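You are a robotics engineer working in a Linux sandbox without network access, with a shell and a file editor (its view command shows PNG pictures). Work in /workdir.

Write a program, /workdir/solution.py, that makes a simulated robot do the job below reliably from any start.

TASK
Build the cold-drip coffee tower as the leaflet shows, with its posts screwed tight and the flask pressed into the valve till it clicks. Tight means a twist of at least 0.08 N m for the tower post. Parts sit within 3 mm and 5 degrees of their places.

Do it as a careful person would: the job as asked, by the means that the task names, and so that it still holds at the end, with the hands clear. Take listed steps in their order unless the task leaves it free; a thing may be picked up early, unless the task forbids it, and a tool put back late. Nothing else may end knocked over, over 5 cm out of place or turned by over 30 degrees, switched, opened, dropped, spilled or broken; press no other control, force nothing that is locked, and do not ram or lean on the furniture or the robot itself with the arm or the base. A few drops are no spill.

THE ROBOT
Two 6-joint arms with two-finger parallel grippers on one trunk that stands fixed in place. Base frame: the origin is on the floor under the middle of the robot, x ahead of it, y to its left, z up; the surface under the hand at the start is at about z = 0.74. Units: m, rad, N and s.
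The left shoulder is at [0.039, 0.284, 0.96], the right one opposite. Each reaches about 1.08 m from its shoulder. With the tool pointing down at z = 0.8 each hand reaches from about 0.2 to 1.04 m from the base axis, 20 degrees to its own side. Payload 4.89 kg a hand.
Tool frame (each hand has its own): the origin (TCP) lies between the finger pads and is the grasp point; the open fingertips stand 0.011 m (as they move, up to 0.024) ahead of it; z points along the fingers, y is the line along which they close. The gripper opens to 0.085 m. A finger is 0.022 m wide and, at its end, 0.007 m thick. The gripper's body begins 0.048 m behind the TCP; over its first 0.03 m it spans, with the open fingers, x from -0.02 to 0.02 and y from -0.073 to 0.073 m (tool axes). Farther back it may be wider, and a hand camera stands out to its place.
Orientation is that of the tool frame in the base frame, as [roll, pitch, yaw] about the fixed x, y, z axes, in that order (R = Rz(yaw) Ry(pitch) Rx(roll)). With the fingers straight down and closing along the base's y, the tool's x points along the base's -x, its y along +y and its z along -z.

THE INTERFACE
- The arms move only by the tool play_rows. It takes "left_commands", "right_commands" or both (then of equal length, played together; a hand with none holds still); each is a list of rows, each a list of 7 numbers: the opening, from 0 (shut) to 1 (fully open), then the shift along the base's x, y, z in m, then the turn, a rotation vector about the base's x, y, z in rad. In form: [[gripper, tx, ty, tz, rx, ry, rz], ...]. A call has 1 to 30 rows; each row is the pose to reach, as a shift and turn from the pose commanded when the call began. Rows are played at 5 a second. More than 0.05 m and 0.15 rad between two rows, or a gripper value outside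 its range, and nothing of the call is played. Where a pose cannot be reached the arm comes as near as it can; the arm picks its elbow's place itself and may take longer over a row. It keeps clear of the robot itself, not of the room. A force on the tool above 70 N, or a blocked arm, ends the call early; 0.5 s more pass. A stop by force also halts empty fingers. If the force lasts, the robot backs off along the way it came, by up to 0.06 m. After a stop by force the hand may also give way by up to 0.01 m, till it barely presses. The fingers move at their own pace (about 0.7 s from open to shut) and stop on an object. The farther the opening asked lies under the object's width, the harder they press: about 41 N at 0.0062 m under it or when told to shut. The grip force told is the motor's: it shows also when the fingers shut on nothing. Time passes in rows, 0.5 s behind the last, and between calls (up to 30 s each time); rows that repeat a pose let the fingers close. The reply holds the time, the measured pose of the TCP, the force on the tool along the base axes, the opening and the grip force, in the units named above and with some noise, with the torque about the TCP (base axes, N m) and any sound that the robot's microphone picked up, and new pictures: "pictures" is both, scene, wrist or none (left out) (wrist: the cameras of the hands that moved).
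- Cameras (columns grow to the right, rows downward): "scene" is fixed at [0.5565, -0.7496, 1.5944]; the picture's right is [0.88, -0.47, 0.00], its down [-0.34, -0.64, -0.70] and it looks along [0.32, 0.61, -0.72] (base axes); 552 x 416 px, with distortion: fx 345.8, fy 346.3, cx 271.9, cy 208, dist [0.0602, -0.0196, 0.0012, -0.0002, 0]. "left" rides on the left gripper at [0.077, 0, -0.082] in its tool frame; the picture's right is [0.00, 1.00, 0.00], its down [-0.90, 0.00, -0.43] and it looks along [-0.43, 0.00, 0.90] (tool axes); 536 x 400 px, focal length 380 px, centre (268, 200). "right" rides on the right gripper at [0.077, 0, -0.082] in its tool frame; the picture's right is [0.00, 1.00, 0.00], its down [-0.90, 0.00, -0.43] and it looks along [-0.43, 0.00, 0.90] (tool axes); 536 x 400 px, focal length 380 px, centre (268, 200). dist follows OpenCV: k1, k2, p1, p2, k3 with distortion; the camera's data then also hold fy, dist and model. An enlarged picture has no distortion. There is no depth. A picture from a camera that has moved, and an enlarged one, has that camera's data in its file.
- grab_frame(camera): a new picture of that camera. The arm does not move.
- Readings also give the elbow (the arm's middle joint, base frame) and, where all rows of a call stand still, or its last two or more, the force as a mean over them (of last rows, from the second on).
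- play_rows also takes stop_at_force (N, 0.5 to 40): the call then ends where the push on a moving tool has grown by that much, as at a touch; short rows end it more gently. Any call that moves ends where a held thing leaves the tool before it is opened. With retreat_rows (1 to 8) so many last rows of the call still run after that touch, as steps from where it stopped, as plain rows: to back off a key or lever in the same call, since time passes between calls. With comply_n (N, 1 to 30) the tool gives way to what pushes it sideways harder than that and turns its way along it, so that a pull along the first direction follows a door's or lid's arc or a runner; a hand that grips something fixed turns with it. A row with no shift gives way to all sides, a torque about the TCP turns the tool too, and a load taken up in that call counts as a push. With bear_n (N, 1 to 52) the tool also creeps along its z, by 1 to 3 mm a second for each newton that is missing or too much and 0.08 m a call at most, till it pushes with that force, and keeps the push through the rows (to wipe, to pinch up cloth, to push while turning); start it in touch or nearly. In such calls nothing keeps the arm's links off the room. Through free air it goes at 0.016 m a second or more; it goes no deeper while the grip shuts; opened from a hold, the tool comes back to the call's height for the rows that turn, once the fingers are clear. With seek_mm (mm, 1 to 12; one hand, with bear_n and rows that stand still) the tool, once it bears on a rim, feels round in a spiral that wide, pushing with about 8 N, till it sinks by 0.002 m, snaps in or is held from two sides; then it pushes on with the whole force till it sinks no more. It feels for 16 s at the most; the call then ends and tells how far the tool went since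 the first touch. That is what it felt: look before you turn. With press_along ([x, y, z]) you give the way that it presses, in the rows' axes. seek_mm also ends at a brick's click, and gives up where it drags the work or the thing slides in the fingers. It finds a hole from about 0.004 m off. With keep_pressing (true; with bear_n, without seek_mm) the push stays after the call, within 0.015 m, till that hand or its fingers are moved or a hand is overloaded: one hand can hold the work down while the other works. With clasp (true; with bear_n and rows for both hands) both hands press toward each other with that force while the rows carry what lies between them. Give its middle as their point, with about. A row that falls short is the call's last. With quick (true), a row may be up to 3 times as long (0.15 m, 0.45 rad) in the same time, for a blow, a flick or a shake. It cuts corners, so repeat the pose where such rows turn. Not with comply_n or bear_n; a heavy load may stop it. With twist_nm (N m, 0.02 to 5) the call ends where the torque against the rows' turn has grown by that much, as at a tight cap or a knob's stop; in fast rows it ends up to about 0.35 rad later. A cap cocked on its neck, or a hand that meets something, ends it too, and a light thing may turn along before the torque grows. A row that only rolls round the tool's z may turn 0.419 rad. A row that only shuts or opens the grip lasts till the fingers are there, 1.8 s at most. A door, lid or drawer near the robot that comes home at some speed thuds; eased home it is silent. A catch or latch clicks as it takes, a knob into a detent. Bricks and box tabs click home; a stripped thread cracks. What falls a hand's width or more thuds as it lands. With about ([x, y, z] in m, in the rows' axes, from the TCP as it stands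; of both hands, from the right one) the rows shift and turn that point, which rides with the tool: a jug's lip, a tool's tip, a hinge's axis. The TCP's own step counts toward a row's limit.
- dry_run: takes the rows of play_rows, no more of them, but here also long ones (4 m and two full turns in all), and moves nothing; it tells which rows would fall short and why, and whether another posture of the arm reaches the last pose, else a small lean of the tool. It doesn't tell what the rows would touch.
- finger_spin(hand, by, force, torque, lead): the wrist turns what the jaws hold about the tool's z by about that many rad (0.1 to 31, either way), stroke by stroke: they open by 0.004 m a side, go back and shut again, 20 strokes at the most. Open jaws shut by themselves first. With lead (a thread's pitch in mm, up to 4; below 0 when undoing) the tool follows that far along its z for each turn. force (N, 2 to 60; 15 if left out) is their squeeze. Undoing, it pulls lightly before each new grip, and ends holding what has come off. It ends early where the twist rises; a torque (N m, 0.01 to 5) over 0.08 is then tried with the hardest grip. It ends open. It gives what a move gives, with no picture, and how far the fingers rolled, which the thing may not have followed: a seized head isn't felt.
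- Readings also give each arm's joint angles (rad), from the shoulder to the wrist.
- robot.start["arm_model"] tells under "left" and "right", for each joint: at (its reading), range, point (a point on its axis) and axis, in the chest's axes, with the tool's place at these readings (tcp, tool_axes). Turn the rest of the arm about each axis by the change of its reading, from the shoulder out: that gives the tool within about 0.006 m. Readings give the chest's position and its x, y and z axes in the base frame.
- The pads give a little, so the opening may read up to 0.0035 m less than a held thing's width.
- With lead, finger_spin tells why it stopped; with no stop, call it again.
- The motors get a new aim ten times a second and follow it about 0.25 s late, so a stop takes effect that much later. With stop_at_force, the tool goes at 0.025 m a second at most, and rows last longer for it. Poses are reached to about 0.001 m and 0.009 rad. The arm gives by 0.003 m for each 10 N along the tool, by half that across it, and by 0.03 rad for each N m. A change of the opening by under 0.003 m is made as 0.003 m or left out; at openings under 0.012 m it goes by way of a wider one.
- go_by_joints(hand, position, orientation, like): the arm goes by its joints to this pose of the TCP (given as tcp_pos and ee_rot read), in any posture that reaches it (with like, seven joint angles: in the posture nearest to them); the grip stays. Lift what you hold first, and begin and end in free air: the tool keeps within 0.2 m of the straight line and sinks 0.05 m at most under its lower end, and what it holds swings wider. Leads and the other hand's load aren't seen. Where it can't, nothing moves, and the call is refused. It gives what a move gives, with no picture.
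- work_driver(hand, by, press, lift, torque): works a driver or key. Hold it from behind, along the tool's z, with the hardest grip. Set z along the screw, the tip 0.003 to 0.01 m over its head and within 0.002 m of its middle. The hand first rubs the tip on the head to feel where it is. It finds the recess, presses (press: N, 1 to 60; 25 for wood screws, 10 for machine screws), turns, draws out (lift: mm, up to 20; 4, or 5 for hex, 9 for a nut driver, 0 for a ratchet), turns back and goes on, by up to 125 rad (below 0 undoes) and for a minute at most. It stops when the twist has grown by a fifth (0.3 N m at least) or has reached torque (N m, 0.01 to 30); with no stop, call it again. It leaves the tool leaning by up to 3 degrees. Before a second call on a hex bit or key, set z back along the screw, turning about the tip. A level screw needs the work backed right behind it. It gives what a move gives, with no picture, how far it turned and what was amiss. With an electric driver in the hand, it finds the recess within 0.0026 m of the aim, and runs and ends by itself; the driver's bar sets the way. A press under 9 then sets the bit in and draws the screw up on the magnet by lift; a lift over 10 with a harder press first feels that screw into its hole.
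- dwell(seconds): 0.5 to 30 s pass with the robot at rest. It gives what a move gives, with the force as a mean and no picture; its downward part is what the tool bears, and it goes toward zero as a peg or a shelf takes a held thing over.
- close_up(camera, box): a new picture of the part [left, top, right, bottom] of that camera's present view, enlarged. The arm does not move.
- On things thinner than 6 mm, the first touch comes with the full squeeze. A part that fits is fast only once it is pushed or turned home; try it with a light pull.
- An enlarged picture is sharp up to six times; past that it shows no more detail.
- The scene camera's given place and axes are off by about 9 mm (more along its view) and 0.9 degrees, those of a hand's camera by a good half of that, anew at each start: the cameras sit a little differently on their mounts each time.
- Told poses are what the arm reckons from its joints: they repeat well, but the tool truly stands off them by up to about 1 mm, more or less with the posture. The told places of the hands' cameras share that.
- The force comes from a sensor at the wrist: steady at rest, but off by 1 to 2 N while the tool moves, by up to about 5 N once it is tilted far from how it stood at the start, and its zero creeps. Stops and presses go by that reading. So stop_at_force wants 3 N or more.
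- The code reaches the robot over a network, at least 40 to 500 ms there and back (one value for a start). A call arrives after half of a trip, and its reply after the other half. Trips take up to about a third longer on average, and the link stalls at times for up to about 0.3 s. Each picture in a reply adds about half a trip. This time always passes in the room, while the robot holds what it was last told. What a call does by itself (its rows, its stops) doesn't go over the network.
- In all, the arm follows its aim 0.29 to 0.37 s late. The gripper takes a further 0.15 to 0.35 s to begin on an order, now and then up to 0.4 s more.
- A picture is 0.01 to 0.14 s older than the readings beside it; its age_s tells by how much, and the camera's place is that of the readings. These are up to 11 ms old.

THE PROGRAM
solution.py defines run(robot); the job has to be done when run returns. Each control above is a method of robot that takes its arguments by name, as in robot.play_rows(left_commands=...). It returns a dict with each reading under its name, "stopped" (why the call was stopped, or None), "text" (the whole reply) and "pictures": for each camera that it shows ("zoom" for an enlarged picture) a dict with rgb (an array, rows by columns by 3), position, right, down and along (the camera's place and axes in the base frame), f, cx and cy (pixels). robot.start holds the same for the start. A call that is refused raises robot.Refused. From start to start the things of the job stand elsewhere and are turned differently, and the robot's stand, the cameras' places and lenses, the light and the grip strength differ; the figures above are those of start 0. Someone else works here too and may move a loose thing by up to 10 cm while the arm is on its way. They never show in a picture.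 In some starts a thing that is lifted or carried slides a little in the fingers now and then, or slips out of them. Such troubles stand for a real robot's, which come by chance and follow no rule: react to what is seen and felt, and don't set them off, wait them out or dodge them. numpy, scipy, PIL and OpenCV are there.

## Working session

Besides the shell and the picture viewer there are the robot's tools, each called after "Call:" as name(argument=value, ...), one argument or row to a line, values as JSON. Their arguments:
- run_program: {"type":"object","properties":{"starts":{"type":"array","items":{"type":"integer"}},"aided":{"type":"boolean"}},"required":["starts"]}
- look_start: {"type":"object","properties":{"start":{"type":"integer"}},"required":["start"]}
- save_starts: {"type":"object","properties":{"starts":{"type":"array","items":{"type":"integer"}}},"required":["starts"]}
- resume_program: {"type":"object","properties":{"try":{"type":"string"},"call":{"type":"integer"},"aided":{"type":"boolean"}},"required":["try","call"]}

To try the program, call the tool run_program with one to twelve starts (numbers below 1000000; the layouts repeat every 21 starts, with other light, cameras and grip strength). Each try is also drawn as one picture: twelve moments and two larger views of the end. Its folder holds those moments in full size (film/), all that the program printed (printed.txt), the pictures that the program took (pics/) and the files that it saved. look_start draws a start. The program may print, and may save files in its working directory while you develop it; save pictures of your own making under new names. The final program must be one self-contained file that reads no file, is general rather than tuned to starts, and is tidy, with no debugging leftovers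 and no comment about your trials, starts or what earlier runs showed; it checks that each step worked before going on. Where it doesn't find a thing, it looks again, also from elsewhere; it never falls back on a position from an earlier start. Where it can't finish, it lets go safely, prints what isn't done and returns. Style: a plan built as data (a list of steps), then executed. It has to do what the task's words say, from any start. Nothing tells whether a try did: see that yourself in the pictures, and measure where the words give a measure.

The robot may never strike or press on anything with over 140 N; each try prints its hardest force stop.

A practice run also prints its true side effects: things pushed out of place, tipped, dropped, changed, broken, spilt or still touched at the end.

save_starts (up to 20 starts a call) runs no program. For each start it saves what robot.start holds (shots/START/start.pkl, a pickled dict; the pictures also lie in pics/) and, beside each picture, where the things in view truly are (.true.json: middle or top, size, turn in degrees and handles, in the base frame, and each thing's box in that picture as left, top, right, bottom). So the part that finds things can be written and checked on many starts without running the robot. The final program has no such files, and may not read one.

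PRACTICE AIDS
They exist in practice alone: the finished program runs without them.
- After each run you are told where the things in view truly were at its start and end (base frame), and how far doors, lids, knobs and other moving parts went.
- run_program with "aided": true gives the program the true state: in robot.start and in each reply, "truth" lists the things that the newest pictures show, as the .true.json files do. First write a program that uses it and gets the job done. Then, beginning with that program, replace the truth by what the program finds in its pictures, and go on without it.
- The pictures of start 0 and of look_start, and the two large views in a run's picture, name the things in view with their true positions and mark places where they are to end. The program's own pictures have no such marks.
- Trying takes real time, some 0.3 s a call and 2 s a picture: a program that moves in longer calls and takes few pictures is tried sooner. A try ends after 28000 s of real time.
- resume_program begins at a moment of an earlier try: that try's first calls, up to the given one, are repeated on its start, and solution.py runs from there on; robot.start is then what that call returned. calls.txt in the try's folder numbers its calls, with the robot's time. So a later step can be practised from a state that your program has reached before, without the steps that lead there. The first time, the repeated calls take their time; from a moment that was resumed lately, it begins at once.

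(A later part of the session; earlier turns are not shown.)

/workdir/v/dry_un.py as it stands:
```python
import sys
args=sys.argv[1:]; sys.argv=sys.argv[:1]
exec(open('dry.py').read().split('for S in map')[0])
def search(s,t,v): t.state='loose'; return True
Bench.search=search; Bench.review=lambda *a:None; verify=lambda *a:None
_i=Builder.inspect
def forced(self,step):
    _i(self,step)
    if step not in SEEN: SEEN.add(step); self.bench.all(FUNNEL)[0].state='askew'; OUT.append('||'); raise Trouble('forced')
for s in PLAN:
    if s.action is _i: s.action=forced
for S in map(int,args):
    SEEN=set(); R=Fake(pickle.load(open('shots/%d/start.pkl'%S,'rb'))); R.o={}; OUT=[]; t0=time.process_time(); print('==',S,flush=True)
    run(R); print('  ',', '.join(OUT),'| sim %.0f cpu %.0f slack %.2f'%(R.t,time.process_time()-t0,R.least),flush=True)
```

```bash
cd /workdir; cat src/i_build.py
```

```text
# ---------------------------------------------------------------- building

LEAD, THREAD_DEPTH, FEWEST_RADIANS = 1.25, 3.5 * MM, 15
TIGHT, WIDE, EASY, HARDEST_PRESS = 0.14, 0.07, 2.5, 58
RECESS_FLOOR, FINGER_CORNER = TABLE + 0.018, np.array([0.011, 0.007])
# Ways of fitting the tower: each stage has the spread of the shift and of the turn, and its reaches in pixels.
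BARELY_MOVED = [(0.0004, 0.004, (4, 2))]
MOVED = [(0.01, FIRM, (12, 6)), (0.01, 0.1, (3, 2))]
TURNED = [(0.01, FIRM, (12, 6)), (0.01, 0.1, (8, 4, 2))]


@dataclass(eq=False)
class Step:
    """A part goes onto another, with its lowest point so high above the other's. The last stretch is inside."""
    words: str
    action: object
    part: Kind = None
    onto: Kind = None
    height: float = 0
    inside: float = 0
    corner: int = None


def bearers(bench, step):
    """The built parts that take the step's part."""
    things = [thing for thing in bench.all(step.onto) if thing.state == 'built']
    if step.onto is POST:
        base = bench.all(BASE)[0].pose
        things.sort(key=lambda post: (bearing(base.inverse().place(post.pose.p)) + 1) % (2 * np.pi))
        return things if step.corner is None else things[step.corner:step.corner + 1]
    return things


def goal(bench, step):
    things = bearers(bench, step)
    middle = np.mean([thing.pose.p for thing in things], 0)
    frame = Pose(middle + step.height * MM * UP, yawed(bearing(things[0].pose.p - middle)))
    if step.part is POST:
        return frame.shifted(HOLE_CIRCLE * MM * level(things[0].pose.yaw + THIRDS[step.corner]))
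    return frame


def near_goal(bench, step, thing):
    return bool(bearers(bench, step)) and norm((thing.pose.p - goal(bench, step).p)[:2]) < 0.04


def tower_stop(bench, step, thing):
    return Stop(bench, thing, goal(bench, step), False, step.inside * MM)


def next_part(bench, step):
    """A part for the step. Of several, one that has fallen comes first, then one that the others don't hem in."""
    return min((thing for thing in bench.all(step.part) if thing.state != 'built'),
               key=lambda thing: (thing.pose.tilt < 0.2, thing.pose.p[1] + thing.pose.p[0] / 2))


def foresee(bench, site, plan):
    """For each step that fits a part: the step, its part and the bench as it will be by then."""
    copies = {thing: Thing(thing.kind, thing.pose, thing.state) for thing in bench.things}
    later = replace(bench, things=list(copies.values()))
    base = later.all(BASE)[0]
    base.pose, base.state = Pose(site, base.pose.R), 'built'
    for step in plan:
        if step.onto:
            part = next_part(later, step)
            yield step, next(thing for thing in copies if copies[thing] is part), later, part
            part.pose, part.state = goal(later, step), 'built'


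def direct_move(bench, step, thing):
    return plan_move(Stop(bench, thing, thing.pose, True), tower_stop(bench, step, thing))


def plan_relay(bench, thing, site, later, part, step, direct=None):
    """A move to a free spot from which the part goes into the tower by its step, if that beats the direct move."""
    start, end = Stop(bench, thing, thing.pose, True), tower_stop(later, step, part)
    best, least, tilt = None, direct.cost if direct else np.inf, leaving_tilt(thing)
    if least < EASY or not plan_move(start, start):
        return None
    for count, pose in enumerate(free_spots(bench, thing, site, tilt)):
        rest = Pose(np.r_[pose.place(thing.kind.middle)[:2], TABLE]) if tilt == TIPPING else pose
        onward = plan_move(Stop(later, part, rest, True), end)
        move = onward and plan_move(start, Stop(bench, thing, pose, False))
        if move and move.cost + onward.cost < least:
            best, least = move, move.cost + onward.cost
        if (best or count > 7) and least < 4 + 0.3 * count:
            break
    return best


def probe_offsets(spread):
    """Shifts at which a part is tried: none, then rings of that spacing."""
    rings = [(1, 6)] if spread == 0.001 else [(1, 6), (2, 12)] if spread else []
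    return [np.zeros(3)] + [ring * spread * level(2 * np.pi * k / count) for ring, count in rings for k in range(count)]


class Builder(Hands):
    def __init__(self, robot, plan):
        super().__init__(robot)
        self.plan, self.done, self.tower_in_doubt, self.clicked = plan, {}, False, False

    @property
    def base(self):
        return self.bench.all(BASE)[0]

    def tower(self):
        return [thing for thing in self.bench.things if thing.state == 'built']

    def survey(self, step):
        bench, views = self.bench, []
        for arm in self.arms.values():
            arm.shift(Pose(np.r_[arm.pose.p[:2], max(SAFE_HEIGHT, arm.pose.p[2])], arm.pose.R), 0.04)
        bench.things = []
        for arm in self.arms.values():
            for pose in survey_poses(arm.side):
                self.travel(arm, pose)
                views.append(arm.look())
        bench.map_table(views)
        bench.take_stock(views)
        bench.calibrate(views)
        for place in [(x, y, TABLE) for y in (-0.3, 0.0, 0.4) for x in (0.65, 0.9)]:
            if bench.missing():
                views.append(self.look_at(np.array(place), 0.5, (0.0, 0.3)))
                bench.take_stock(views)
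        if set(bench.missing()) - {BLOCK}:
            raise Trouble('not in view: ' + ', '.join(kind.name for kind in bench.missing()))
        for arm in reversed(self.arms.values()):
            views += self.circle_base(arm)
        bench.calibrate(views)
        bench.refit(views)
        bench.calibrate(views)
        bench.map_table(views)
        audit(self)  # DEV

    def circle_base(self, arm):
        """Views of the base from near and far with the wrist rolled, which tell how the camera sits."""
        top, views = self.base.pose.p + BASE.height * UP, []
        tilts, headings = combinations(np.arange(0, 0.8, 0.1), np.arange(-0.9, 1, 0.3))
        leans = yawed(bearing(top - shoulder(arm.side)) + headings) @ pitched(tilts) @ FINGERS_DOWN
        for distance, roll in ((0.3, 2), (0.3, 0), (0.3, -2), (0.13, -2), (0.13, 0), (0.13, 2)):
            tools = backed(Pose(top, leans @ yawed(roll * SIDES[arm.side])), distance)
            cost = awkwardness(self.space(arm), [tools]) + tilts + 0.1 * np.abs(headings)
            if cost.min() < 2:
                self.travel(arm, tools[cost.argmin()])
                views.append(arm.look())
        return views

    def find_lost(self):
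        if self.tower_in_doubt:
            self.find_tower()
        for _ in self.bench.things:
            for thing in self.bench.lost()[:1]:
                self.find_again(thing)

    def move_tower(self, base_pose):
        change = Pose(base_pose.p, yawed(base_pose.yaw - self.base.pose.yaw)) @ Pose(-self.base.pose.p)
        for thing in self.tower():
            thing.pose = change @ thing.pose

    def fit_tower(self, views, stages):
        """How well all that is built fits the views as one body, and the base's pose in that fit."""
        ghosts = {thing: replace(thing) for thing in self.tower()}
        for shift, yaw, reaches in stages:
            body = Body(list(ghosts.values()), [shift, shift, FIRM, FIRM, FIRM, yaw], Pose(ghosts[self.base].pose.p))
            fit([body], views, self.bench.present(*ghosts), reaches)
        say('  tower', (ghosts[self.base].pose.p - self.base.pose.p)[:2] / MM, np.degrees(wrapped(ghosts[self.base].pose.yaw - self.base.pose.yaw)), 'support', body.support, body.marks)  # DEV
        stages is MOVED or show(views[-1], list(ghosts.values()), self.bench.present(*ghosts))  # DEV
        return body, ghosts[self.base].pose

    def sight_tower(self, view, stages=BARELY_MOVED):
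        """Follows the tower, if the picture shows enough of it. A larger move counts only if it fits much better."""
        fits = [self.fit_tower([view], way) for way in (stages, MOVED)]
        body, pose = fits[int(fits[1][0].support > fits[0][0].support + 0.15)]
        if body.marks >= 35 and body.found:
            self.move_tower(pose)
        elif body.marks >= 35 and self.base not in self.just_found:
            self.tower_in_doubt = True
            raise Trouble('the tower is not where it was')

    def find_tower(self):
        """Finds the base again, and its heading by the posts. While it is bare, its site is chosen anew."""
        tower, base, before, views = self.tower(), self.base, self.base.pose, []
        for _ in range(3):
            views.append(self.look_at(base.middle, 0.55, (0.0, 0.2, 0.4), views))
        others = self.bench.present(*tower)
        found = Search(BASE, views, others).best(stances(BASE), self.bench.is_possible)
        if not found:
            raise Trouble('the tower is nowhere in view')
        self.move_tower(alike(base, found.pose))
        posts = [base.pose.inverse() @ thing.pose for thing in tower if thing.kind is POST]
        if posts:
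            search, poses = Search(POST, views, others), Pose(base.pose.p, before.R).spun(np.linspace(-1.04, 1.04, 150))
            self.move_tower(poses[gaussian_filter1d(sum(search.evidence(poses @ post)[0] for post in posts), 2).argmax()])
            self.move_tower(self.fit_tower(views, TURNED[1:])[1])
        self.tower_in_doubt = False
        self.just_found.add(base)
        if tower == [base] and norm(base.pose.p - before.p) > 0.01:
            base.state = 'loose'
            raise Trouble('the base has been moved')

    def relay(self, thing, move):
        self.set_down(self.take(thing, move), move.end)

    def next_relay(self, site):
        """The next part to put aside, being in the base's way or out of reach once the tower stands, and its move."""
        hemmed_in = None
        for step, thing, later, part in foresee(self.bench, site, self.plan):
            in_the_way = crowding(self.bench, thing, site[None])[0] > 0
            direct = None if in_the_way and thing.kind is not POST else direct_move(later, step, part)
            move = plan_relay(self.bench, thing, site, later, part, step, direct)
            if move:
                return thing, move
            if in_the_way and not direct:
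                hemmed_in = thing
        if hemmed_in:
            raise Trouble('no way to put the %s aside' % hemmed_in.kind.name)
        return None

    def place_base(self, step):
        """Clears a site that both arms reach, and slides the base there."""
        base, site = self.base, choose_site(self.bench)
        say('site', site, 'from', base.pose.p)  # DEV
        for _ in range(20):
            self.find_lost()
            relay = self.next_relay(site)
            if relay:
                self.relay(*relay)
            elif norm(site - base.pose.p) > 0.008:
                self.slide_base(base, site)
            else:
                base.state = 'built'
                return base
        raise Trouble('the base did not get to its site')

    def plan_slide(self, site, way):
        """The arm that best draws the base to the site, and its tool's pose at the floor of the recess."""
        start, options = self.base.pose.p, []
        tilts, headings, rolls = combinations(np.arange(7) / 10, np.arange(-4, 5) * 0.3, np.arange(12) * np.pi / 6)
        tips = np.linspace(start + 0.014 * way, site + 0.026 * way, 5) + (RECESS_FLOOR - TABLE) * UP
        tips = np.vstack([tips, tips[[0, -1]] + STANDOFF * UP])
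        for arm in self.arms.values():
            turns = yawed(bearing(start - shoulder(arm.side)) + headings) @ pitched(tilts) @ FINGERS_DOWN @ yawed(rolls)
            lines = [backed(Pose(tip, turns), fingertip(0)) for tip in tips]
            cost = awkwardness(Space(arm.side, self.bench.drums(self.base), hand_spheres(0)), lines)
            options.append((arm, lines[0], cost + 2 * tilts + 0.3 * np.abs(np.sin(rolls))))
        return cheapest(options, 'the base is out of reach')

    def slide_base(self, base, site):
        """Draws the base along by its recess, with the fingers shut."""
        way = (site - base.pose.p) / norm(site - base.pose.p)
        arm, tool = self.plan_slide(site, way)
        arm.opening, before = 0.0, base.pose.p
        self.travel(arm, tool.shifted(STANDOFF * UP))
        self.locate(base, arm)
        tool = tool.shifted(base.pose.p - before + np.abs(tool.R[2, :2]) @ FINGER_CORNER * UP)
        arm.shift(tool.shifted(0.02 * UP))
        arm.way_out = tool.shifted(STANDOFF * UP)
        if not arm.feel(tool.shifted(-0.01 * UP), 4, 0.002) or arm.pose.p[2] > tool.p[2] + 0.0035:
            base.state = 'lost'
            raise Trouble('the fingers did not find the recess')
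        say('recess at', (arm.pose.p - tool.p) / MM, arm.side, 'tilt', np.degrees(np.pi - tool.tilt))  # DEV
        whole = site - base.pose.p + 0.012 * way
        count = int(norm(whole) / 0.004) + 1
        for rows in np.array_split(np.arange(count), count // 30 + 1):
            arm.rows(np.outer(rows - rows[0] + 1, [*whole / count, 0, 0, 0]), bear_n=15, press_along=[0, 0, -1])
        base.pose, arm.way_out = Pose(site, base.pose.R), arm.pose.shifted(STANDOFF * UP)
        self.leave(arm)
        if not self.bench.search(base, [self.look_at(site, 0.33, (0.0, 0.2))]):
            base.state = 'lost'
        say('base now', (base.pose.p - site) / MM)  # DEV

    def fit_part(self, step):
        """Seats a part in the tower, unless it has slipped right into its place."""
        for thing in self.bench.all(step.part):
            if thing.state == 'askew':
                self.uncover(step)
                self.find_again(thing)
            elif thing.state == 'lost' and near_goal(self.bench, step, thing) and self.confirm(thing, step, []):
                return thing
        arm = self.fetch(step)
        thing = arm.load
        self.seat(arm, step, self.carry(arm, tower_stop(self.bench, step, thing))[1])
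        if thing.kind is FLASK:
            self.press(arm)
        arm.nudge(0.0007 * UP)
        self.let_go(arm)
        if not self.confirm(thing, step, [self.look(arm)]):
            raise Trouble('the %s did not stay in its place' % thing.kind.name)
        return thing

    def fetch(self, step):
        """Takes the step's part in a grip that suits its place, by way of free spots if it has to be gripped anew."""
        for _ in range(4):
            self.find_lost()
            thing = next_part(self.bench, step)
            direct = direct_move(self.bench, step, thing)
            if self.put_aside(thing, step, direct):
                continue
            if direct:
                return self.take(thing, direct)
            if not self.make_room(thing):
                break
        thing.state = 'lost'
        raise Trouble('no grip takes the %s to its place' % thing.kind.name)

    def put_aside(self, thing, step, direct=None):
        """Moves a part to a free spot, if there is one that beats the direct move, and tells whether it did."""
        move = plan_relay(self.bench, thing, self.base.pose.p, self.bench, thing, step, direct)
        if move:
            self.relay(thing, move)
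        return bool(move)

    def make_room(self, thing):
        """Puts aside a loose part that stands close to this one, and tells whether there was one."""
        site, ends = self.base.pose.p, thing.pose.place([0 * UP, thing.kind.height * UP])
        for step, other, later, part in foresee(self.bench, site, [step for step in self.plan if step not in self.done]):
            if other is not thing and other.kind is not POST and self.bench.gaps(ends[0], ends[1:], other)[0] < 0.08:
                move = plan_relay(self.bench, other, site, later, part, step)
                if move:
                    self.relay(other, move)
                    return True
        return False

    def uncover(self, step):
        """Takes the parts of the later steps off the tower again."""
        for later in self.plan[:self.plan.index(step):-1]:
            self.find_lost()
            for thing in self.bench.all(later.part) if later.onto else ():
                if near_goal(self.bench, later, thing) and not self.put_aside(thing, later):
                    raise Trouble('no way to take the %s off' % thing.kind.name)
            self.forget_undone()

    def aim_at(self, arm, step, view=None):
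        """Looks at the load and the tower, and sets the load right above its place."""
        if not view:
            view = self.look(arm)
            self.check_hold(arm, view)
        if arm.imprint.agreement < 0.2:
            raise Trouble('the %s has turned in the fingers' % step.part.name)
        self.sight_tower(view)
        things = bearers(self.bench, step)
        place = goal(self.bench, step)
        if step.onto is not BASE:
            ghosts = [Thing(thing.kind, thing.pose) for thing in things]
            body = fit([Body(ghosts, STANDING, Pose(place.p))], [view], self.bench.present(*things), (3, 2))
            say('  bearer', (ghosts[0].pose.p - things[0].pose.p)[:2] / MM, 'merit', body.merit, body.marks)  # DEV
            show(view, ghosts, self.bench.present(*things))  # DEV
            place = place.shifted((ghosts[0].pose.p - things[0].pose.p).clip(-0.0015, 0.0015) * (body.merit > 0.5))
        above = arm.holding_at(Pose(np.r_[place.p[:2], arm.load.pose.p[2]], place.R))
        self.check_way(arm, [above, arm.holding_at(place)])
        arm.shift(above)
        arm.way_out = Pose(np.r_[arm.aim.p[:2], arm.way_out.p[2]], arm.aim.R)
        return place

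    def seat(self, arm, step, view):
        """Aims, from near by in the end, and feels the load into its place. After a miss it looks again."""
        hover = step.inside * MM + 0.05
        for spread in (0, 0.001, 0.0015, 0.0025):
            place, view = self.aim_at(arm, step, view), None
            if arm.load.pose.p[2] - place.p[2] > hover + 0.05:
                if arm.feel(arm.holding_at(place.shifted(hover * UP)), 6):
                    raise Trouble('the hand met the tower')
                place = self.aim_at(arm, step)
            if step.part is POST:
                self.gauge(arm, place)
            if any(self.lower(arm, place.shifted(offset), step) for offset in probe_offsets(spread)):
                return
            self.withdraw(arm, place.p[2] + hover)
        self.tower_in_doubt = True
        raise Trouble('the %s does not go into its place' % step.part.name)

    def gauge(self, arm, place):
        """Touches the base beside the hole with the post, which tells how far it reaches below the fingers."""
        base = self.base.pose
        spot = Pose(base.p + 0.85 * (place.p - base.p) * [1, 1, 0] + BASE.height * UP)
        arm.shift(arm.holding_at(Pose(np.r_[spot.p[:2], arm.load.pose.p[2]])))
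        if not arm.feel(arm.holding_at(spot.shifted(0.006 * UP))):
            if not arm.feel(arm.holding_at(spot.shifted(-0.03 * UP)), 4, 0.002):
                raise Trouble('the post does not reach the base')
        say('  gauge', (arm.load.pose.p - spot.p) / MM)  # DEV
        arm.hold = arm.hold.shifted((spot.p - arm.load.pose.p)[2] * arm.pose.R[2])
        arm.nudge(0.003 * UP)

    def lower(self, arm, place, step):
        """Lowers the load over this place and gives way to sideways pushes. Tells whether it went all the way."""
        def height():
            return arm.load.pose.p[2] - place.p[2]
        slack = min(0.003, step.inside * MM / 2) + 0.008 * (step.part is FLASK)
        arm.nudge((arm.holding_at(place).p - arm.aim.p) * [1, 1, 0])
        free, blocks = arm.force, 0
        for _ in range(24):
            before = height()
            depth, stride = (before + 0.005, 0.002) if before < 0.012 else (min(before - 0.008, 0.04), 0.004)
            touched = arm.feel(arm.aim.shifted(-depth * UP), 4, stride)
            arm.nudge(-0.001 * touched * UP)
            push = arm.force - free
            say('  lower', touched, (arm.load.pose.p - place.p) / MM, 'push', push)  # DEV
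            blocked = touched and (push[2] > (1 if height() < slack else 2) or before - height() < 0.0005)
            if height() < (slack if blocked else -0.003):
                return True
            if blocked and height() > step.inside * MM + 0.005:
                raise Trouble('the hand met the tower')
            sideways = push * [1, 1, 0]
            blocks += blocked
            on_posts = step.part.sides and height() < step.inside * MM - 0.006
            if blocks > (10 if on_posts else 3) or blocked and not on_posts and norm(sideways) < 1.2:
                break
            if norm(sideways) > 1.2:
                arm.nudge(0.0015 * blocked * UP + sideways * (0.0007 / norm(sideways) if blocked else 0.00015))
            if blocked and on_posts:
                arm.wiggle(min(0.001 + 0.0004 * blocks, 0.003), GIVE * (push[2] - 4))
        arm.nudge(0.005 * UP)
        return False

    def press(self, arm):
        """Presses the flask down till it clicks, and on till it is home. The push is kept upright as it grows."""
        free, enough = arm.force * [1, 1, 0], HARDEST_PRESS
        for _ in range(45):
            if not self.clicked and ('snap' in arm.sounds or 'click' in arm.sounds):
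                self.clicked, enough = True, min(HARDEST_PRESS + 4, max(arm.force[2], 10) + 8)
            if arm.force[2] > enough:
                break
            arm.nudge(-0.0013 * UP + 0.0001 * (arm.force - free) * [1, 1, 0])
            say('  press', arm.load.pose.p, arm.force, arm.width / MM, arm.reply.get('heard'))  # DEV
        arm.shift(arm.aim.shifted(GIVE * max(arm.force[2], 0) * UP))
        if not self.clicked:
            raise Trouble('the flask did not click')

    def confirm(self, thing, step, views):
        """Tells whether a part is in its place, from the side too if the given view doesn't show that."""
        thing.state = 'loose'
        for count in range(4):
            if count == len(views):
                point = goal(self.bench, step).place(thing.kind.middle)
                views.append(self.look_at(point, 0.3, (0.6, 0.9) if count % 2 else (0.4, 0.7), views))
                self.sight_tower(views[-1])
            thing.pose = alike(thing, goal(self.bench, step))
            ghost = Thing(thing.kind, thing.pose)
            body = fit([Body([ghost], STANDING, Pose(thing.pose.p))], views[-1:], self.bench.present(thing), (5, 3, 2))
            say('confirm', thing.kind.name, (ghost.pose.p - thing.pose.p) / MM, 'merit', body.merit, body.support, body.marks)  # DEV
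            show(views[-1], [ghost], self.bench.present(thing))  # DEV
            if body.merit > 0.4 and norm(ghost.pose.p - thing.pose.p) < 0.004:
                thing.state = 'built' if thing.kind is not FLASK or self.clicked else 'loose'
                return thing.state == 'built'
        thing.state = 'lost'
        return False

    def inspect(self, step):
        """Looks from two sides whether a part that others cover still sits in its place, neither raised nor leaning."""
        thing, views = self.bench.all(step.part)[0], []
        for _ in range(2):
            views.append(self.look_at(thing.middle, 0.3, (1.1, 1.25), views))
        upright, free = (fit([Body([replace(thing)], spread, Pose(thing.middle))], views, self.bench.present(thing), reaches)
                         for spread, reaches in ((STANDING, (5, 3, 2)), (ANY_WAY, (12, 8, 4, 2))))
        moved = norm(free.things[0].pose.place(thing.kind.skin) - thing.pose.place(thing.kind.skin), axis=1).max()
        say('inspect', upright.merit, upright.marks, free.merit, free.marks, 'moved', moved / MM)  # DEV
        show(views[-1], upright.things, self.bench.present(thing))  # DEV
        if upright.marks >= 25 and (upright.merit < 0.25 or moved > 0.006 and free.merit > upright.merit + 0.15):
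            thing.state = 'askew'
            raise Trouble('the %s has left its place' % thing.kind.name)

    def screw_post(self, step):
        """Turns the post by its shaft till the twist rises. A rise before the thread has run in is tried again."""
        post, options = self.done[self.plan[self.plan.index(step) - 1]], []
        tools = (post.pose @ grips(POST)[0].tool).spun(np.arange(24) * np.pi / 12)
        for arm in self.arms.values():
            cost = awkwardness(Space(arm.side, self.bench.drums(), hand_spheres(WIDE)), [tools])
            cost += norm(tools.p - arm.pose.p, axis=1) + 0.05 * norm(turn_of(tools.R @ arm.pose.R.T), axis=1)
            options.append((arm, tools, cost))
        arm, tool = cheapest(options, 'the post is out of reach')
        arm.set_opening(WIDE)
        self.travel(arm, tool)
        stop, stops, rolled = None, 0, 0
        while rolled < 30 and stops < (1 if rolled > FEWEST_RADIANS else 3):
            stop = arm.call('finger_spin', hand=arm.side, by=31 - rolled, force=25, torque=TIGHT, lead=LEAD)
            stops, rolled = stops + bool(stop), rolled + max(abs(arm.reply['fingers rolled']), 1)
        say('screwed', arm.side, stop, rolled, (arm.pose.p - tool.p) / MM)  # DEV
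        arm.set_opening(WIDE)
        if not stop or 'torque' not in stop:
            raise Trouble('the post did not come tight')
        post.pose = post.pose.shifted(-THREAD_DEPTH * UP)
        self.sight_tower(self.look_at(self.base.middle, 0.48, (0.0, 0.2, 0.4)), TURNED)
        return post

    def stand_back(self, step):
        self.park(*self.arms.values())

    def forget_undone(self):
        for step, thing in list(self.done.items()):
            if thing and thing.state != 'built':
                del self.done[step]

    def recover(self):
        """Gets the hands clear, and puts a part that is still held back where it was taken from."""
        self.forget_undone()
        self.bench.shunned[self.last_grip] += 0.7
        for arm in list(self.arms.values()) * 2:
            if arm.load and arm.width < arm.opening + 0.002:
                arm.load.state, arm.load = 'lost', None
            try:
                if arm.load and arm.way_out:
                    self.withdraw(arm, arm.load.pose.p[2] + arm.way_out.p[2] - arm.pose.p[2])
                self.leave(arm)
                if arm.load:
                    self.put_back(arm)
            except Trouble as trouble:
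                print('while getting clear:', trouble)

    def give_up(self):
        """Lowers a part that is still held till it touches, lets go of it, and moves the hands clear."""
        for arm in self.arms.values():
            with suppress(Trouble):
                if arm.load:
                    arm.way_out = arm.aim
                    arm.feel(arm.aim.shifted((TABLE - arm.pose.p[2]) * UP), 3.5)
                    self.let_go(arm)
            with suppress(Trouble):
                self.park(arm)
```

```bash
cd /workdir; export OMP_NUM_THREADS=1; timeout 250 python3 dry.py 0 14; timeout 300 python3 v/dry_un.py 11
```

```text
== 0
   car r0u, pos l12o, pos l12o, pos l12o, car r0u, fun r0u, lar l25u, cup r0u, spr r0u, sma l0u, fin r25o, fin r12o, fin l12o, val r12o, fla r25o, lid r25o | sim 724 cpu 46 slack 0.11
== 14
   car l0u, fun r0u, fin l0u, pos l12o, pos l12o, pos l12o, car l0u, fun r0u, lar l25u, cup r0u, spr r12o, sma l0u, fin l25o, fin r12o, fin l12o, val r0u, fla r25o, lid r25o | sim 832 cpu 61 slack 0.29
== 11
check the funnel under the cup: forced
check the funnel once more: forced
   fin r0u, pos l25o, pos l25o, pos l25o, car r0u, fun r0u, lar l25u, cup r0u, spr r0u, ||, spr l0u, cup l0u, lar r25u, fun l0u, lar r25u, cup l0u, spr l0u, sma l0u, fin r0u, fin r0u, fin r25o, val r12o, ||, val r12u, fin l0u, fin r0u, fin l0u, sma l0u, spr r0u, cup r0u, lar l25u, fun l0u, lar l25u, cup r0u, spr r0u, sma l0u, fin r0u, fin l12o, fin l0u, val r12o, fla r25o, lid r25o | sim 1848 cpu 79 slack 0.15
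```

```bash
cd /workdir; cat src/h_hands.py src/j_plan.py dev.py
```

```text
# ---------------------------------------------------------------- looking, taking and leaving

SAFE_HEIGHT = 1.14
SQUEEZE = 0.009
STANDING = [0.002, 0.002, FIRM, FIRM, FIRM, FIRM]


def parking(side):
    """Out of the other arm's way, with the camera on the table."""
    return Pose(np.array([0.45, 0.55 * SIDES[side], SAFE_HEIGHT]), yawed(-SIDES[side]) @ pitched(0.67) @ FINGERS_DOWN)


def survey_poses(side):
    sign, far = SIDES[side], pitched(0.45) @ FINGERS_DOWN @ yawed(2.6 * SIDES[side])
    return [Pose(np.array([x, y * sign, SAFE_HEIGHT]), R) for x, y, R in (
        (0.6, 0.45, FINGERS_DOWN), (0.6, 0.13, FINGERS_DOWN), (0.82, 0.1, yawed(-0.35 * sign) @ far), (0.84, 0.42, far))]


def backed(tool, distance):
    return tool.shifted(-distance * tool.axis)


def cheapest(options, complaint):
    """The best arm and tool pose among options of an arm, a stack of poses and their costs."""
    arm, tools, costs = min(options, key=lambda option: option[2].min())
    if costs.min() > 10:
        raise Trouble(complaint)
    return arm, tools[costs.argmin()]


def between_pads(hold, grip):
    """A part's pose in the tool's frame, once the jaws have centred it and turned it square to their pads."""
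    square = Pose(np.zeros(3), swing(hold.R @ grip.tool.R[:, 1], np.eye(3)[1])) @ hold
    return square.shifted([0, -square.place(grip.tool.p)[1], 0])


class Hands:
    """Both arms at the bench. One works while the other is parked."""

    def __init__(self, robot):
        self.arms, self.bench = {side: Arm(robot, side) for side in SIDES}, Bench()
        self.sought, self.just_found, self.last_grip = set(), set(), None

    def space(self, arm, *without):
        spheres = hand_spheres(max(arm.width, arm.opening))
        if arm.load:
            skin = arm.hold.place(arm.load.kind.skin)
            spheres = np.vstack([spheres, np.c_[skin, np.full(len(skin), 0.004)]])
        return Space(arm.side, self.bench.drums(*without), spheres)

    def route(self, arm, goal):
        space = self.space(arm)
        path = find_route(space, arm.aim, goal, arm.load and self.bench.risk(min(arm.aim.p[2], goal.p[2])))
        arm.follow(path, np.clip(0.8 * space.clearance(path)[1:], 0.008, 0.04))

    def park(self, *arms):
        for arm in arms:
            if norm(arm.pose.p - parking(arm.side).p) > 0.02:
                self.route(arm, parking(arm.side))

    def travel(self, arm, goal):
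        self.park(*[other for other in self.arms.values() if other is not arm])
        self.route(arm, goal)

    def check_way(self, arm, poses, *without):
        """Makes sure that the hand has room to go straight through these poses."""
        space = Space(arm.side, self.bench.drums(*without), hand_spheres(arm.width))
        if min(space.clearance(straight(start, end)).min() for start, end in zip([arm.aim] + poses, poses)) < -0.002:
            raise Trouble('no room for the %s hand' % arm.side)

    def leave(self, arm):
        """Goes back out of a tight place by the way it came."""
        if arm.way_out:
            path, arm.way_out = straight(arm.aim, arm.way_out, 0.005), None
            arm.follow(path, np.interp(norm(path.p[1:] - path.p[0], axis=1), [0.01, 0.05], [0.006, 0.02]))

    def withdraw(self, arm, height):
        """Lifts the load to that height, with less force than would lift the tower. If it sticks, it is let go."""
        for _ in range(6):
            if not arm.feel(arm.aim.shifted(max(0.001, height - arm.load.pose.p[2]) * UP), 6):
                return
            arm.nudge(-0.001 * UP)
            arm.wiggle(0.002, 0)
        thing = arm.load
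        self.let_go(arm)
        thing.state = 'lost'
        raise Trouble('the %s is stuck' % thing.kind.name)

    def look(self, arm):
        """Takes a picture, and notes any loose part that has gone from its place."""
        view = arm.look()
        for thing in self.bench.present(*self.sought):
            if thing.state == 'loose' and view.lacks(thing):
                thing.state = 'lost'
                say('gone:', thing.kind.name)  # DEV
        return view

    def look_at(self, point, distance, tilts=(0.0, 0.3, 0.6), unlike=()):
        """Looks at a point, from another side than in the given views."""
        turns = np.array([yawed(heading) @ pitched(tilt) @ FINGERS_DOWN @ yawed(roll) for tilt in tilts
                          for heading in np.arange(16) * np.pi / 8 for roll in np.arange(8) * np.pi / 4])
        cameras = Pose(point - distance * turns[:, :, 2], turns)
        tools, options = cameras @ CAMERA.inverse(), []
        sight_lines = point - np.linspace(0.06, distance, 12)[:, None, None] * cameras.axis
        cost = 20 * np.maximum(0.02 - depth_outside(sight_lines, self.bench.drums()).min(0), 0)
        cost += sum(6 * np.maximum(cameras.axis @ view.camera.axis - 0.75, 0) for view in unlike)
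        cost[tools.p[:, 0] < 0.42] = np.inf
        for arm in self.arms.values():
            arm.opening = FULL_OPENING
            space = self.space(arm)
            total = cost + awkwardness(space, [tools]) + 10 * (space.clearance(tools) < ROOMY)
            total += norm(tools.p - arm.pose.p, axis=1) + 0.1 * norm(turn_of(tools.R @ arm.pose.R.T), axis=1)
            options.append((arm, tools, total))
        arm, tool = cheapest(options, 'no place to look from')
        self.travel(arm, tool)
        return self.look(arm)

    def find_again(self, thing):
        """Looks for a part where it was last, and then all over the table."""
        last = np.r_[thing.middle[:2].clip([0.6, -0.5], [0.95, 0.6]), TABLE]
        places = [np.array([x, y, TABLE]) for x in (0.65, 0.92) for y in (-0.45, -0.15, 0.15, 0.5)]
        views = []
        self.sought.add(thing)
        for place in [last, last] + sorted(places, key=lambda place: norm(place - last)):
            views.append(self.look_at(place, 0.42, unlike=views[-1:]))
            if len(views) > 1 and self.bench.search(thing, views[-6:]) and self.study(thing, views):
                return
        raise Trouble('the %s is nowhere in view' % thing.kind.name)

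    def study(self, thing, views):
        """Adds close views of a part from three sides, and tells whether they bear out how it seems to lie."""
        for _ in range(2):
            seeming, close = Thing(thing.kind, thing.pose), []
            for share, tilts in ((0.5, (0.3, 0.6, 0.8)), (1.5, (0.3, 0.6, 0.8)), (1, (0.0, 0.3, 0.6))):
                point = seeming.pose.place(share * thing.kind.middle)
                close.append(self.look_at(point, 0.2 + thing.kind.height / 3, tilts, close))
            views += close
            thing.state = 'lost'
            if not self.bench.search(thing, close):
                return False
            say('found again', thing.kind.name, thing.middle, 'tilt', np.degrees(thing.pose.tilt), 'moved', norm(thing.middle - seeming.middle) / MM)  # DEV
            verify(self, thing, close)  # DEV
            if norm(thing.middle - seeming.middle) < 0.03:
                break
        self.bench.review(thing, close)
        self.just_found.add(thing)
        return True

    def locate(self, thing, arm):
        """Fits a part in a close view. If it or any other part isn't where it was, the move has to be planned anew."""
        for other in set(self.arms.values()) - {arm}:
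            self.look(other)
        view, near, far = self.look(arm), replace(thing), replace(thing)
        merits = [fit([loose_body(ghost)], [view], self.bench.present(thing), reaches).merit
                  for ghost, reaches in ((near, (4, 2)), (far, (16, 8, 4, 2)))]
        ghost, seen = far if merits[1] > merits[0] + 0.05 else near, max(merits) >= 0.45
        say('locate', thing.kind.name, (ghost.pose.p - thing.pose.p) / MM, 'tilt', np.degrees(thing.pose.tilt), *merits, 'merit', max(merits))  # DEV
        show(view, [ghost], self.bench.present(thing))  # DEV
        if not seen and thing not in self.just_found:
            thing.state = 'lost'
        if self.bench.lost():
            raise Trouble('the %s is not where it was' % self.bench.lost()[0].kind.name)
        if seen:
            shift, thing.pose = norm(ghost.middle - thing.middle), ghost.pose
            if shift > 0.008:
                raise Trouble('the %s has shifted' % thing.kind.name)

    def check_hold(self, arm, view):
        """Takes up any slide or swing of the load since it was last seen, and tells whether it moved far."""
        skin, arm.hold = arm.hold.place(arm.load.kind.skin), arm.imprint.follow(view) @ arm.hold
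        moved = norm(arm.hold.place(arm.load.kind.skin) - skin, axis=1).max()
        say('  hold', arm.imprint.agreement, *(['SLID', moved / MM, 'tilt', np.degrees((arm.pose @ arm.hold).tilt)] if moved > 1e-4 else []))  # DEV
        if moved > 0.004:
            arm.grip = replace(arm.grip, tool=arm.hold.inverse(), as_planned=False)
        arm.load.pose = arm.pose @ arm.hold
        show(view, [arm.load], self.bench.present(arm.load))  # DEV
        return moved > 0.004

    def take(self, thing, move):
        arm, grip = self.arms[move.side], move.grip
        thing.pose, rise, self.last_grip = move.pose, move.start.rise(grip), (move.side, grip)
        say('take', thing.kind.name, arm.side, 'tilt', np.degrees(np.arccos(-grip.tool.R[2, 2])), 'under' if grip.tool.R[2, 0] <= 0 else 'over')  # DEV
        arm.opening, away = grip.width + TAKING_PLAY, rise * move.start.away(thing.pose @ grip.tool)
        self.travel(arm, (thing.pose @ grip.tool).shifted(away))
        self.locate(thing, arm)
        tool = thing.pose @ grip.tool
        self.check_way(arm, [tool.shifted(away), tool, tool.shifted(rise * UP)], thing)
        arm.way_out = tool.shifted(away)
        arm.shift(arm.way_out)
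        if arm.feel(tool, 6):
            thing.state = 'lost'
            raise Trouble('the fingers met something on their way to the %s' % thing.kind.name)
        arm.set_opening(grip.width - SQUEEZE)
        say('  width', arm.width / MM, 'force', arm.force)  # DEV
        if not -0.005 < arm.width - grip.width < 0.002:
            arm.set_opening(grip.width + TAKING_PLAY)
            thing.state = 'lost'
            raise Trouble('the fingers did not close on the %s' % thing.kind.name)
        arm.load, arm.grip, arm.origin, arm.sounds, thing.state = thing, grip, thing.pose, '', 'held'
        arm.hold = between_pads(arm.pose.inverse() @ thing.pose, grip)
        self.learn_hold(arm)
        arm.way_out = arm.aim.shifted(move.start.lift(grip) * UP)
        if move.start.ceiling > TABLE:
            self.withdraw(arm, thing.pose.p[2] + rise)
        self.leave(arm)
        return arm

    def learn_hold(self, arm):
        """Sees how a part that still stands sits in the fingers, and lets go of it if that isn't as it should be."""
        view, thing, fits = arm.look(), arm.load, []
        for shift in (0, -0.004, 0.004, -0.008, 0.008):
            ghost = Thing(thing.kind, (arm.pose @ arm.hold).shifted(shift * np.cross(arm.pose.R[:, 1], UP)))
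            body = fit([Body([ghost], STANDING, Pose(ghost.middle))], [view], self.bench.present(thing), (6, 3, 2))
            fits.append((body.merit, arm.pose.inverse() @ ghost.pose))
        merit, seen = max(fits, key=lambda found: found[0] + 0.1 * (found is fits[0]))
        say('  stands', merit, (seen.p - arm.hold.p) / MM, *['%.2f' % f[0] for f in fits])  # DEV
        show(view, [Thing(thing.kind, arm.pose @ seen)], self.bench.present(thing))  # DEV
        if merit < 0.3 or norm(seen.p - arm.hold.p) > 0.004:
            self.let_go(arm)
            thing.state = 'lost'
            raise Trouble('the %s sat askew in the fingers' % thing.kind.name)
        arm.hold = arm.hold.shifted((seen.p - arm.hold.p) * [1, 0, 1] * (merit > 0.4))
        arm.imprint = Imprint(view, seen, thing.kind)

    def let_go(self, arm):
        thing, arm.load = arm.load, None
        thing.state = 'loose'
        arm.set_opening(arm.width + LEAVING_PLAY)
        self.leave(arm)

    def carry(self, arm, stop):
        """Takes the load to above a stop, anew if it has slid on the way. Gives its pose there and the last picture."""
        for _ in range(4):
            poses, costs, rolls = stop.options(arm.side, arm.grip)
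            if costs.min() == np.inf:
                break
            pose = poses[np.argmin(costs + rolling_cost(rolls - wrist_roll(arm.side, stacked([arm.aim]))))]
            tool = pose @ arm.hold.inverse()
            self.travel(arm, tool.shifted(stop.lift(arm.grip) * UP))
            view = self.look(arm)
            if not self.check_hold(arm, view):
                arm.way_out = tool.shifted(stop.rise(arm.grip) * UP)
                return pose, view
        raise Trouble('the %s has slid too far in the fingers' % arm.load.kind.name)

    def set_down(self, arm, stop):
        """Feels the load down onto the table. If it can't stay as it is left, it has to be looked for."""
        thing, (pose, _) = arm.load, self.carry(arm, stop)
        arm.shift(arm.holding_at(Pose(np.r_[pose.p[:2], thing.pose.p[2]], pose.R)))
        tool = arm.holding_at(pose)
        if not arm.feel(tool.shifted(0.006 * UP)):
            arm.feel(tool.shifted(-0.008 * UP), 3.5, 0.0015)
        say('set down', thing.kind.name, pose.p, np.degrees(pose.tilt), (thing.pose.p - pose.p) / MM)  # DEV
        if thing.pose.p[2] - pose.p[2] > 0.02:
            raise Trouble('the %s met something above the table' % thing.kind.name)
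        self.let_go(arm)
        thing.pose = alike(thing, pose)
        if thing.settled(stances(thing.kind, True))[1] > 0.002:
            thing.state = 'lost'

    def put_back(self, arm):
        """Sets the load down where it was taken from, or else on a free spot."""
        thing, site = arm.load, self.bench.all(BASE)[0].pose.p
        spots = (free_spots(self.bench, thing, site, tilt) for tilt in (leaving_tilt(thing), thing.pose.tilt))
        for pose in chain([arm.origin], *spots):
            try:
                return self.set_down(arm, Stop(self.bench, thing, pose, False))
            except Slipped:
                raise
            except Trouble:
                self.leave(arm)
        raise Trouble('no place to put the %s down' % thing.kind.name)

# ---------------------------------------------------------------- the leaflet's steps

FIT, SCREW = Builder.fit_part, Builder.screw_post
PLAN = [
    Step('find the parts', Builder.survey),
    Step('set the base in its place', Builder.place_base),
    Step('stand the first post in its hole', FIT, POST, BASE, height=20, inside=4, corner=0),
    Step('screw the first post tight', SCREW),
    Step('stand the second post in its hole', FIT, POST, BASE, height=20, inside=4, corner=1),
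    Step('screw the second post tight', SCREW),
    Step('stand the third post in its hole', FIT, POST, BASE, height=20, inside=4, corner=2),
    Step('screw the third post tight', SCREW),
    Step('put the carafe in the recess', FIT, CARAFE, BASE, height=18, inside=6),
    Step('put the funnel on the carafe', FIT, FUNNEL, CARAFE, height=92.5, inside=7),
    Step('slide the large holder down the posts', FIT, LARGE_HOLDER, POST, height=134.5, inside=162.5),
    Step('put the cup in the large holder', FIT, CUP, LARGE_HOLDER, height=-3, inside=18),
    Step('lay the spreader in the cup', FIT, SPREADER, CUP, height=73.5, inside=24),
    Step('check the funnel under the cup', Builder.inspect, FUNNEL),
    Step('put the small holder on the posts', FIT, SMALL_HOLDER, POST, height=270, inside=27),
    Step('cap the first post', FIT, FINIAL, POST, height=285, inside=12, corner=0),
    Step('cap the second post', FIT, FINIAL, POST, height=285, inside=12, corner=1),
    Step('cap the third post', FIT, FINIAL, POST, height=285, inside=12, corner=2),
    Step('put the valve in the small holder', FIT, VALVE, SMALL_HOLDER, height=-9, inside=24),
    Step('check the funnel once more', Builder.inspect, FUNNEL),
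    Step('press the flask into the valve till it clicks', FIT, FLASK, VALVE, height=31, inside=20),
    Step('put the lid on the flask', FIT, LID, FLASK, height=117, inside=8),
    Step('move the hands clear', Builder.stand_back),
]
ATTEMPTS = 7


def run(robot):
    builder, attempts = Builder(robot, PLAN), dict.fromkeys(PLAN, 0)
    restore(builder)  # DEV
    while len(builder.done) < len(PLAN) and not any(arm.load for arm in builder.arms.values()):
        step = next(step for step in PLAN if step not in builder.done)
        if attempts[step] == ATTEMPTS:
            break
        attempts[step] += 1
        checkpoint(builder, step)  # DEV
        try:
            builder.done[step] = step.action(builder, step)
            builder.just_found.clear()
            builder.bench.shunned.clear()
        except (Trouble, ValueError, LookupError) as trouble:
            print('%s: %s' % (step.words, trouble))
            say('TROUBLE', trouble, '' if isinstance(trouble, Trouble) else __import__('traceback').format_exc())  # DEV
            builder.recover()
    undone = [step.words for step in PLAN if step not in builder.done]
    if undone:
        builder.give_up()
        print('not done:', '; '.join(undone))
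# ---- development helpers (not part of the final program)
import pickle, time
class View0:
    def __init__(s, arm, pic): s.pic=pic
def keep(name, arm, pic=None, **more):
    pic = pic or arm.reply['pictures'][arm.side]
    pickle.dump(dict(pic=pic, side=arm.side, tcp=arm.pose.p, R=arm.pose.R, width=arm.width, truth=arm.reply.get('truth'), **more), open(name+'.pkl','wb'))
    cv2.imwrite(name+'.png', pic['rgb'][..., ::-1])
KINDS = {'weighted tower base':BASE,'tower post':POST,'glass carafe':CARAFE,'china funnel':FUNNEL,'large cup holder':LARGE_HOLDER,'small cup holder':SMALL_HOLDER,'grounds cup':CUP,'drip spreader':SPREADER,'brass finial':FINIAL,'drip valve':VALVE,'water flask':FLASK,'flask lid':LID}
def true_things(truth):
    out=[]
    for t in truth:
        k=KINDS.get(t['name'])
        if not k: continue
        c=np.array(t['centre'],float); yaw=np.radians(t['yaw']); R=yawed(yaw+np.pi/2)
        if t['tilt']>2 and k is FLASK and t.get('handles'):
            a=np.array(t['handles'][0])-c; R=swing(UP,a/norm(a))
        p=c-R@UP*k.height/2
        if k in (LARGE_HOLDER,SMALL_HOLDER): p=p-R@[0.0185,0,0]
        if t['tilt']==0 and abs(p[2]-TABLE)<0.001: p[2]=TABLE
        out.append(Thing(k,Pose(p,R)))
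    return out
class FakeArm:
    def __init__(s, side): s.side=side; s.mount=CAMERA; s.table_tint=None
def load_views(pattern, arms=None):
    import glob
    arms = arms or {s:FakeArm(s) for s in SIDES}; out=[]
    for f in sorted(glob.glob(pattern)):
        d=pickle.load(open(f,'rb')); a=arms[d['side']]; a.pose=Pose(d['tcp'],d['R']); a.width=d['width']
        v=View(a,d['pic']); v.raw=d['pic']['rgb']; v.name=f.split('/')[-1][:-4]; v.data=d; out.append(v)
    return out
def overlay(view, things, others=(), scale=2, reach=2, crop=None):
    im=cv2.resize(view.raw,None,fx=scale,fy=scale,interpolation=cv2.INTER_CUBIC); allp=[]
    for t in things:
        for P,N,c in view.outline(t,view.hulls({*things,*others})):
            if not len(P): continue
            uv=view.project(t.pose.place(P)); q,g,h=view.edges(uv,N,c,reach); allp.append(uv)
            for a,b,k,m in zip(uv,q,g,h):
                ok=k*m>0.35 and norm(a-b)<1.5
                cv2.circle(im,tuple((((a+.5)*scale-.5)*8).round().astype(int)),8,(0,255,0) if ok else (0,200,255) if k>0.5 and norm(a-b)<1 else (255,0,255),-1,shift=3)
    if crop and allp:
        c=(np.vstack(allp).min(0)+np.vstack(allp).max(0))/2*scale
        im=cv2.getRectSubPix(im,(crop,crop),tuple(map(float,c.round())))
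    return im[::-1,::-1]
def sheet(ims, cols, name='v/a.png'):
    h=max(i.shape[0] for i in ims); w=max(i.shape[1] for i in ims); M=np.zeros(((len(ims)+cols-1)//cols*h,cols*w,3),np.uint8)
    for k,i in enumerate(ims): M[k//cols*h:k//cols*h+i.shape[0],k%cols*w:k%cols*w+i.shape[1]]=i
    cv2.imwrite(name,M[...,::-1])
LOG=[]
STATE=dict(n=0,calls=0,quiet=False,shown=0)
def say(*a):
    if STATE['quiet']: return
    def f(x):
        if isinstance(x,np.ndarray): return '['+' '.join(('%.3f' if 0.4<abs(x.ravel()[-1])<1.3 and x.size==3 and 0.4<x[0]<1.2 and 0.73<x[2]<1.3 and abs(x[1])<0.8 else '%.1f')%v for v in x.ravel())+']'
        if isinstance(x,(float,np.floating)): return '%.2f'%x
        return str(x)
    with open('log.txt','a') as o: print('%d/%d'%(STATE['calls'],STATE['n']),*map(f,a),file=o)
def note(*a):
    with open('trace.txt','a') as o: print('     ',*[x.round(1) if isinstance(x,np.ndarray) else x for x in a],file=o)
def trace(arm,control,k):
    r=arm.reply; rows=k.get(arm.side+'_commands',[[0]*7]); extra={a:b for a,b in r.items() if not a.startswith(('left','right','chest')) and a not in ('text','pictures','time_s','truth') and b is not None}
    with open('trace.txt','a') as o: print(STATE['calls'],'t%.0f'%r['time_s'],arm.side[0],control[:6],len(rows),(np.array(rows[-1][1:4])/MM).round(1),'p',(arm.pose.p/MM).round(1),'F',arm.force,'T',r[arm.side+'_ft_torque'],'w%.1f'%(arm.width/MM),str(extra)[:150] if extra else '',file=o)
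def errors(arm):
    out=[]; T=true_things(arm.reply.get('truth') or [])
    for t in STATE['builder'].bench.things:
        c=[u for u in T if u.kind is t.kind]
        if c and t.state in ('held','built'):
            u=min(c,key=lambda u:norm(u.middle-t.middle)); e=(u.middle-t.middle)/MM
            if t.state=='held' or norm(e)>1.8: out.append('%s%s %s t%.0f'%('*'*(t.state=='held'),t.kind.name[:5],e.round(1),[x['tilt'] for x in arm.reply['truth'] if KINDS.get(x['name']) is t.kind and norm(np.array(x['centre'])-u.middle)<0.03][0]))
    if out: say('    true-est',*out)
def remember(arm):
    STATE['n']+=1; pic=arm.reply['pictures'][arm.side]
    pickle.dump(dict(pic=pic,side=arm.side,tcp=arm.pose.p,R=arm.pose.R,width=arm.width,mount=(arm.mount.p,arm.mount.R),tint=arm.table_tint,
        truth=arm.reply.get('truth'),things=[(t.kind.name,t.pose.p,t.pose.R,t.state) for t in STATE['builder'].bench.things]),open('view%03d.pkl'%STATE['n'],'wb'))
    STATE['raw']=pic['rgb']; errors(arm)
def show(view,things,others):
    view.raw=STATE['raw']; im=overlay(view,things,others,scale=1); STATE['shown']+=1
    im=np.ascontiguousarray(im); cv2.putText(im,'%d %s'%(STATE['n'],things[0].kind.name),(4,392),0,0.6,(255,255,0),2)
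    cv2.imwrite('fit%03d_%03d.jpg'%(STATE['n'],STATE['shown']),im[...,::-1],[cv2.IMWRITE_JPEG_QUALITY,92])
def audit(b):
    say('mounts',*[(CAMERA.inverse()@a.mount).p/MM for a in b.arms.values()],[(t.kind.name,t.middle.round(3)[:2].tolist()) for t in b.bench.things if t.kind in (FLASK,BLOCK)])
ALLK={k.name:k for k in (BASE,POST,CARAFE,FUNNEL,LARGE_HOLDER,SMALL_HOLDER,CUP,SPREADER,FINIAL,VALVE,FLASK,LID,RACK,BLOCK,LEAFLET)}
def checkpoint(b,step):
    k=b.plan.index(step); say('== step',k,step.words,'t',max(a.reply['time_s'] for a in b.arms.values()),'cpu',round(time.process_time()),'MB',__import__('resource').getrusage(0).ru_maxrss//1024)
    T=b.bench.things
    pickle.dump(dict(things=[(t.kind.name,t.pose.p,t.pose.R,t.state) for t in T],edge=b.bench.edge,calls=STATE['calls'],n=STATE['n'],
        arms={s:(a.mount.p,a.mount.R,a.table_tint,a.opening) for s,a in b.arms.items()},done={b.plan.index(s):(T.index(t) if t in T else None) for s,t in b.done.items()}),open('state%02d_%d.pkl'%(k,STATE['calls']),'wb'))
def load_state(b,f):
    d=pickle.load(open(f,'rb')) if isinstance(f,str) else f; T=[Thing(ALLK[n],Pose(p,R),s) for n,p,R,s in d['things']]
    b.bench.things,b.bench.edge=T,d['edge']
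    if len(d.get('leaflet',())):
        l=d['leaflet'][0]; back=np.cross(UP,l[3:6]); T.append(Thing(LEAFLET,Pose(l[:3]-0.01*UP-0.0545*back,yawed(bearing(back))),'fixed'))
    for s,(p,R,tint,o) in d['arms'].items(): a=b.arms[s]; a.mount,a.table_tint,a.opening=Pose(p,R),tint,o
    b.done={b.plan[k]:(None if i is None else T[i]) for k,i in d['done'].items()}; STATE['calls'],STATE['n']=d['calls'],d['n']
RESUME=None
def restore(b):
    STATE['builder']=b
    class Counting:
        def __init__(s,r): s.r=r; s.Refused=r.Refused
        def __getattr__(s,name):
            def f(**k):
                STATE['calls']+=1; return getattr(s.r,name)(**k)
            return f
    for a in b.arms.values(): a.robot=Counting(a.robot)
    if RESUME:
        import base64; load_state(b,pickle.loads(base64.b64decode(RESUME)))
def load_view(f):
    d=pickle.load(open(f,'rb')); a=FakeArm(d['side']); a.pose=Pose(d['tcp'],d['R']); a.width=d['width']; a.mount=Pose(*d['mount']); a.table_tint=d['tint']
    v=View(a,d['pic']); v.raw=d['pic']['rgb']; v.things=[Thing(ALLK[n],Pose(p,R),s) for n,p,R,s in d['things']]; v.truth=d['truth']; return v
def wire(v,pose,profiles,box,scale=4):
    x0,y0,x1,y1=box; im=cv2.resize(v.raw[y0:y1,x0:x1],None,fx=scale,fy=scale,interpolation=cv2.INTER_CUBIC).astype(float)
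    im=np.clip((im-im.mean())*1.8+130,0,255).astype(np.uint8)
    for prof,col in profiles:
        uv=v.project(pose.place(np.vstack([ring(*p) for p in prof]))); h=cv2.convexHull(uv.astype(np.float32))[:,0]
        for a,b in zip(h,np.roll(h,-1,0)):
            for s in np.arange(0,1,5/max(norm(b-a),5)):
                q=a+(b-a)*s; cv2.circle(im,tuple((((q-[x0,y0]+.5)*scale-.5)*8).round().astype(int)),8,col,-1,shift=3)
    return im[::-1,::-1]
def builder_of(f):
    b=Builder.__new__(Builder); b.bench,b.plan,b.arms=Bench(),PLAN,{s:FakeArm(s) for s in SIDES}; load_state(b,f); return b
def plan_view(bench,marks=(),size=700):
    im=np.full((int(size*.62),size,3),230,np.uint8); k=size/1.5
    px=lambda p:np.c_[(0.85-p[:,1])*k,(1.3-p[:,0])*k].round().astype(np.int32)
    cv2.polylines(im,[px(bench.edge)],True,(0,0,0))
    for t in bench.present():
        for s in t.kind.solids: cv2.polylines(im,[cv2.convexHull(px(t.pose.place(s.points)))],True,(160,60,0))
        cv2.putText(im,t.kind.name[:3],tuple(px(t.middle[None])[0].tolist()),0,0.4,(0,0,200))
    for m in marks: cv2.polylines(im,[px(np.atleast_2d(m))],False,(0,160,0),2) if np.ndim(m)>1 else cv2.circle(im,tuple(px(m[None])[0].tolist()),3,(255,0,0),-1)
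    return im
def desc(m): return '%s%d%s:%.1f'%(m.side[0],np.degrees(np.arccos(-m.grip.tool.R[2,2])).round(),'u' if m.grip.tool.R[2,0]<=0 else 'o',m.cost) if m else 'NONE'
def verify(b,thing,views):
    tr=[x for x in views[-1].arm.reply.get('truth') or [] if KINDS.get(x['name']) is thing.kind]
    if tr: x=min(tr,key=lambda x:norm(x['centre']-thing.middle)); say('    true-est',(x['centre']-thing.middle)/MM,'true tilt',x['tilt'])
    show(views[-1],[thing],b.bench.present(thing))
```

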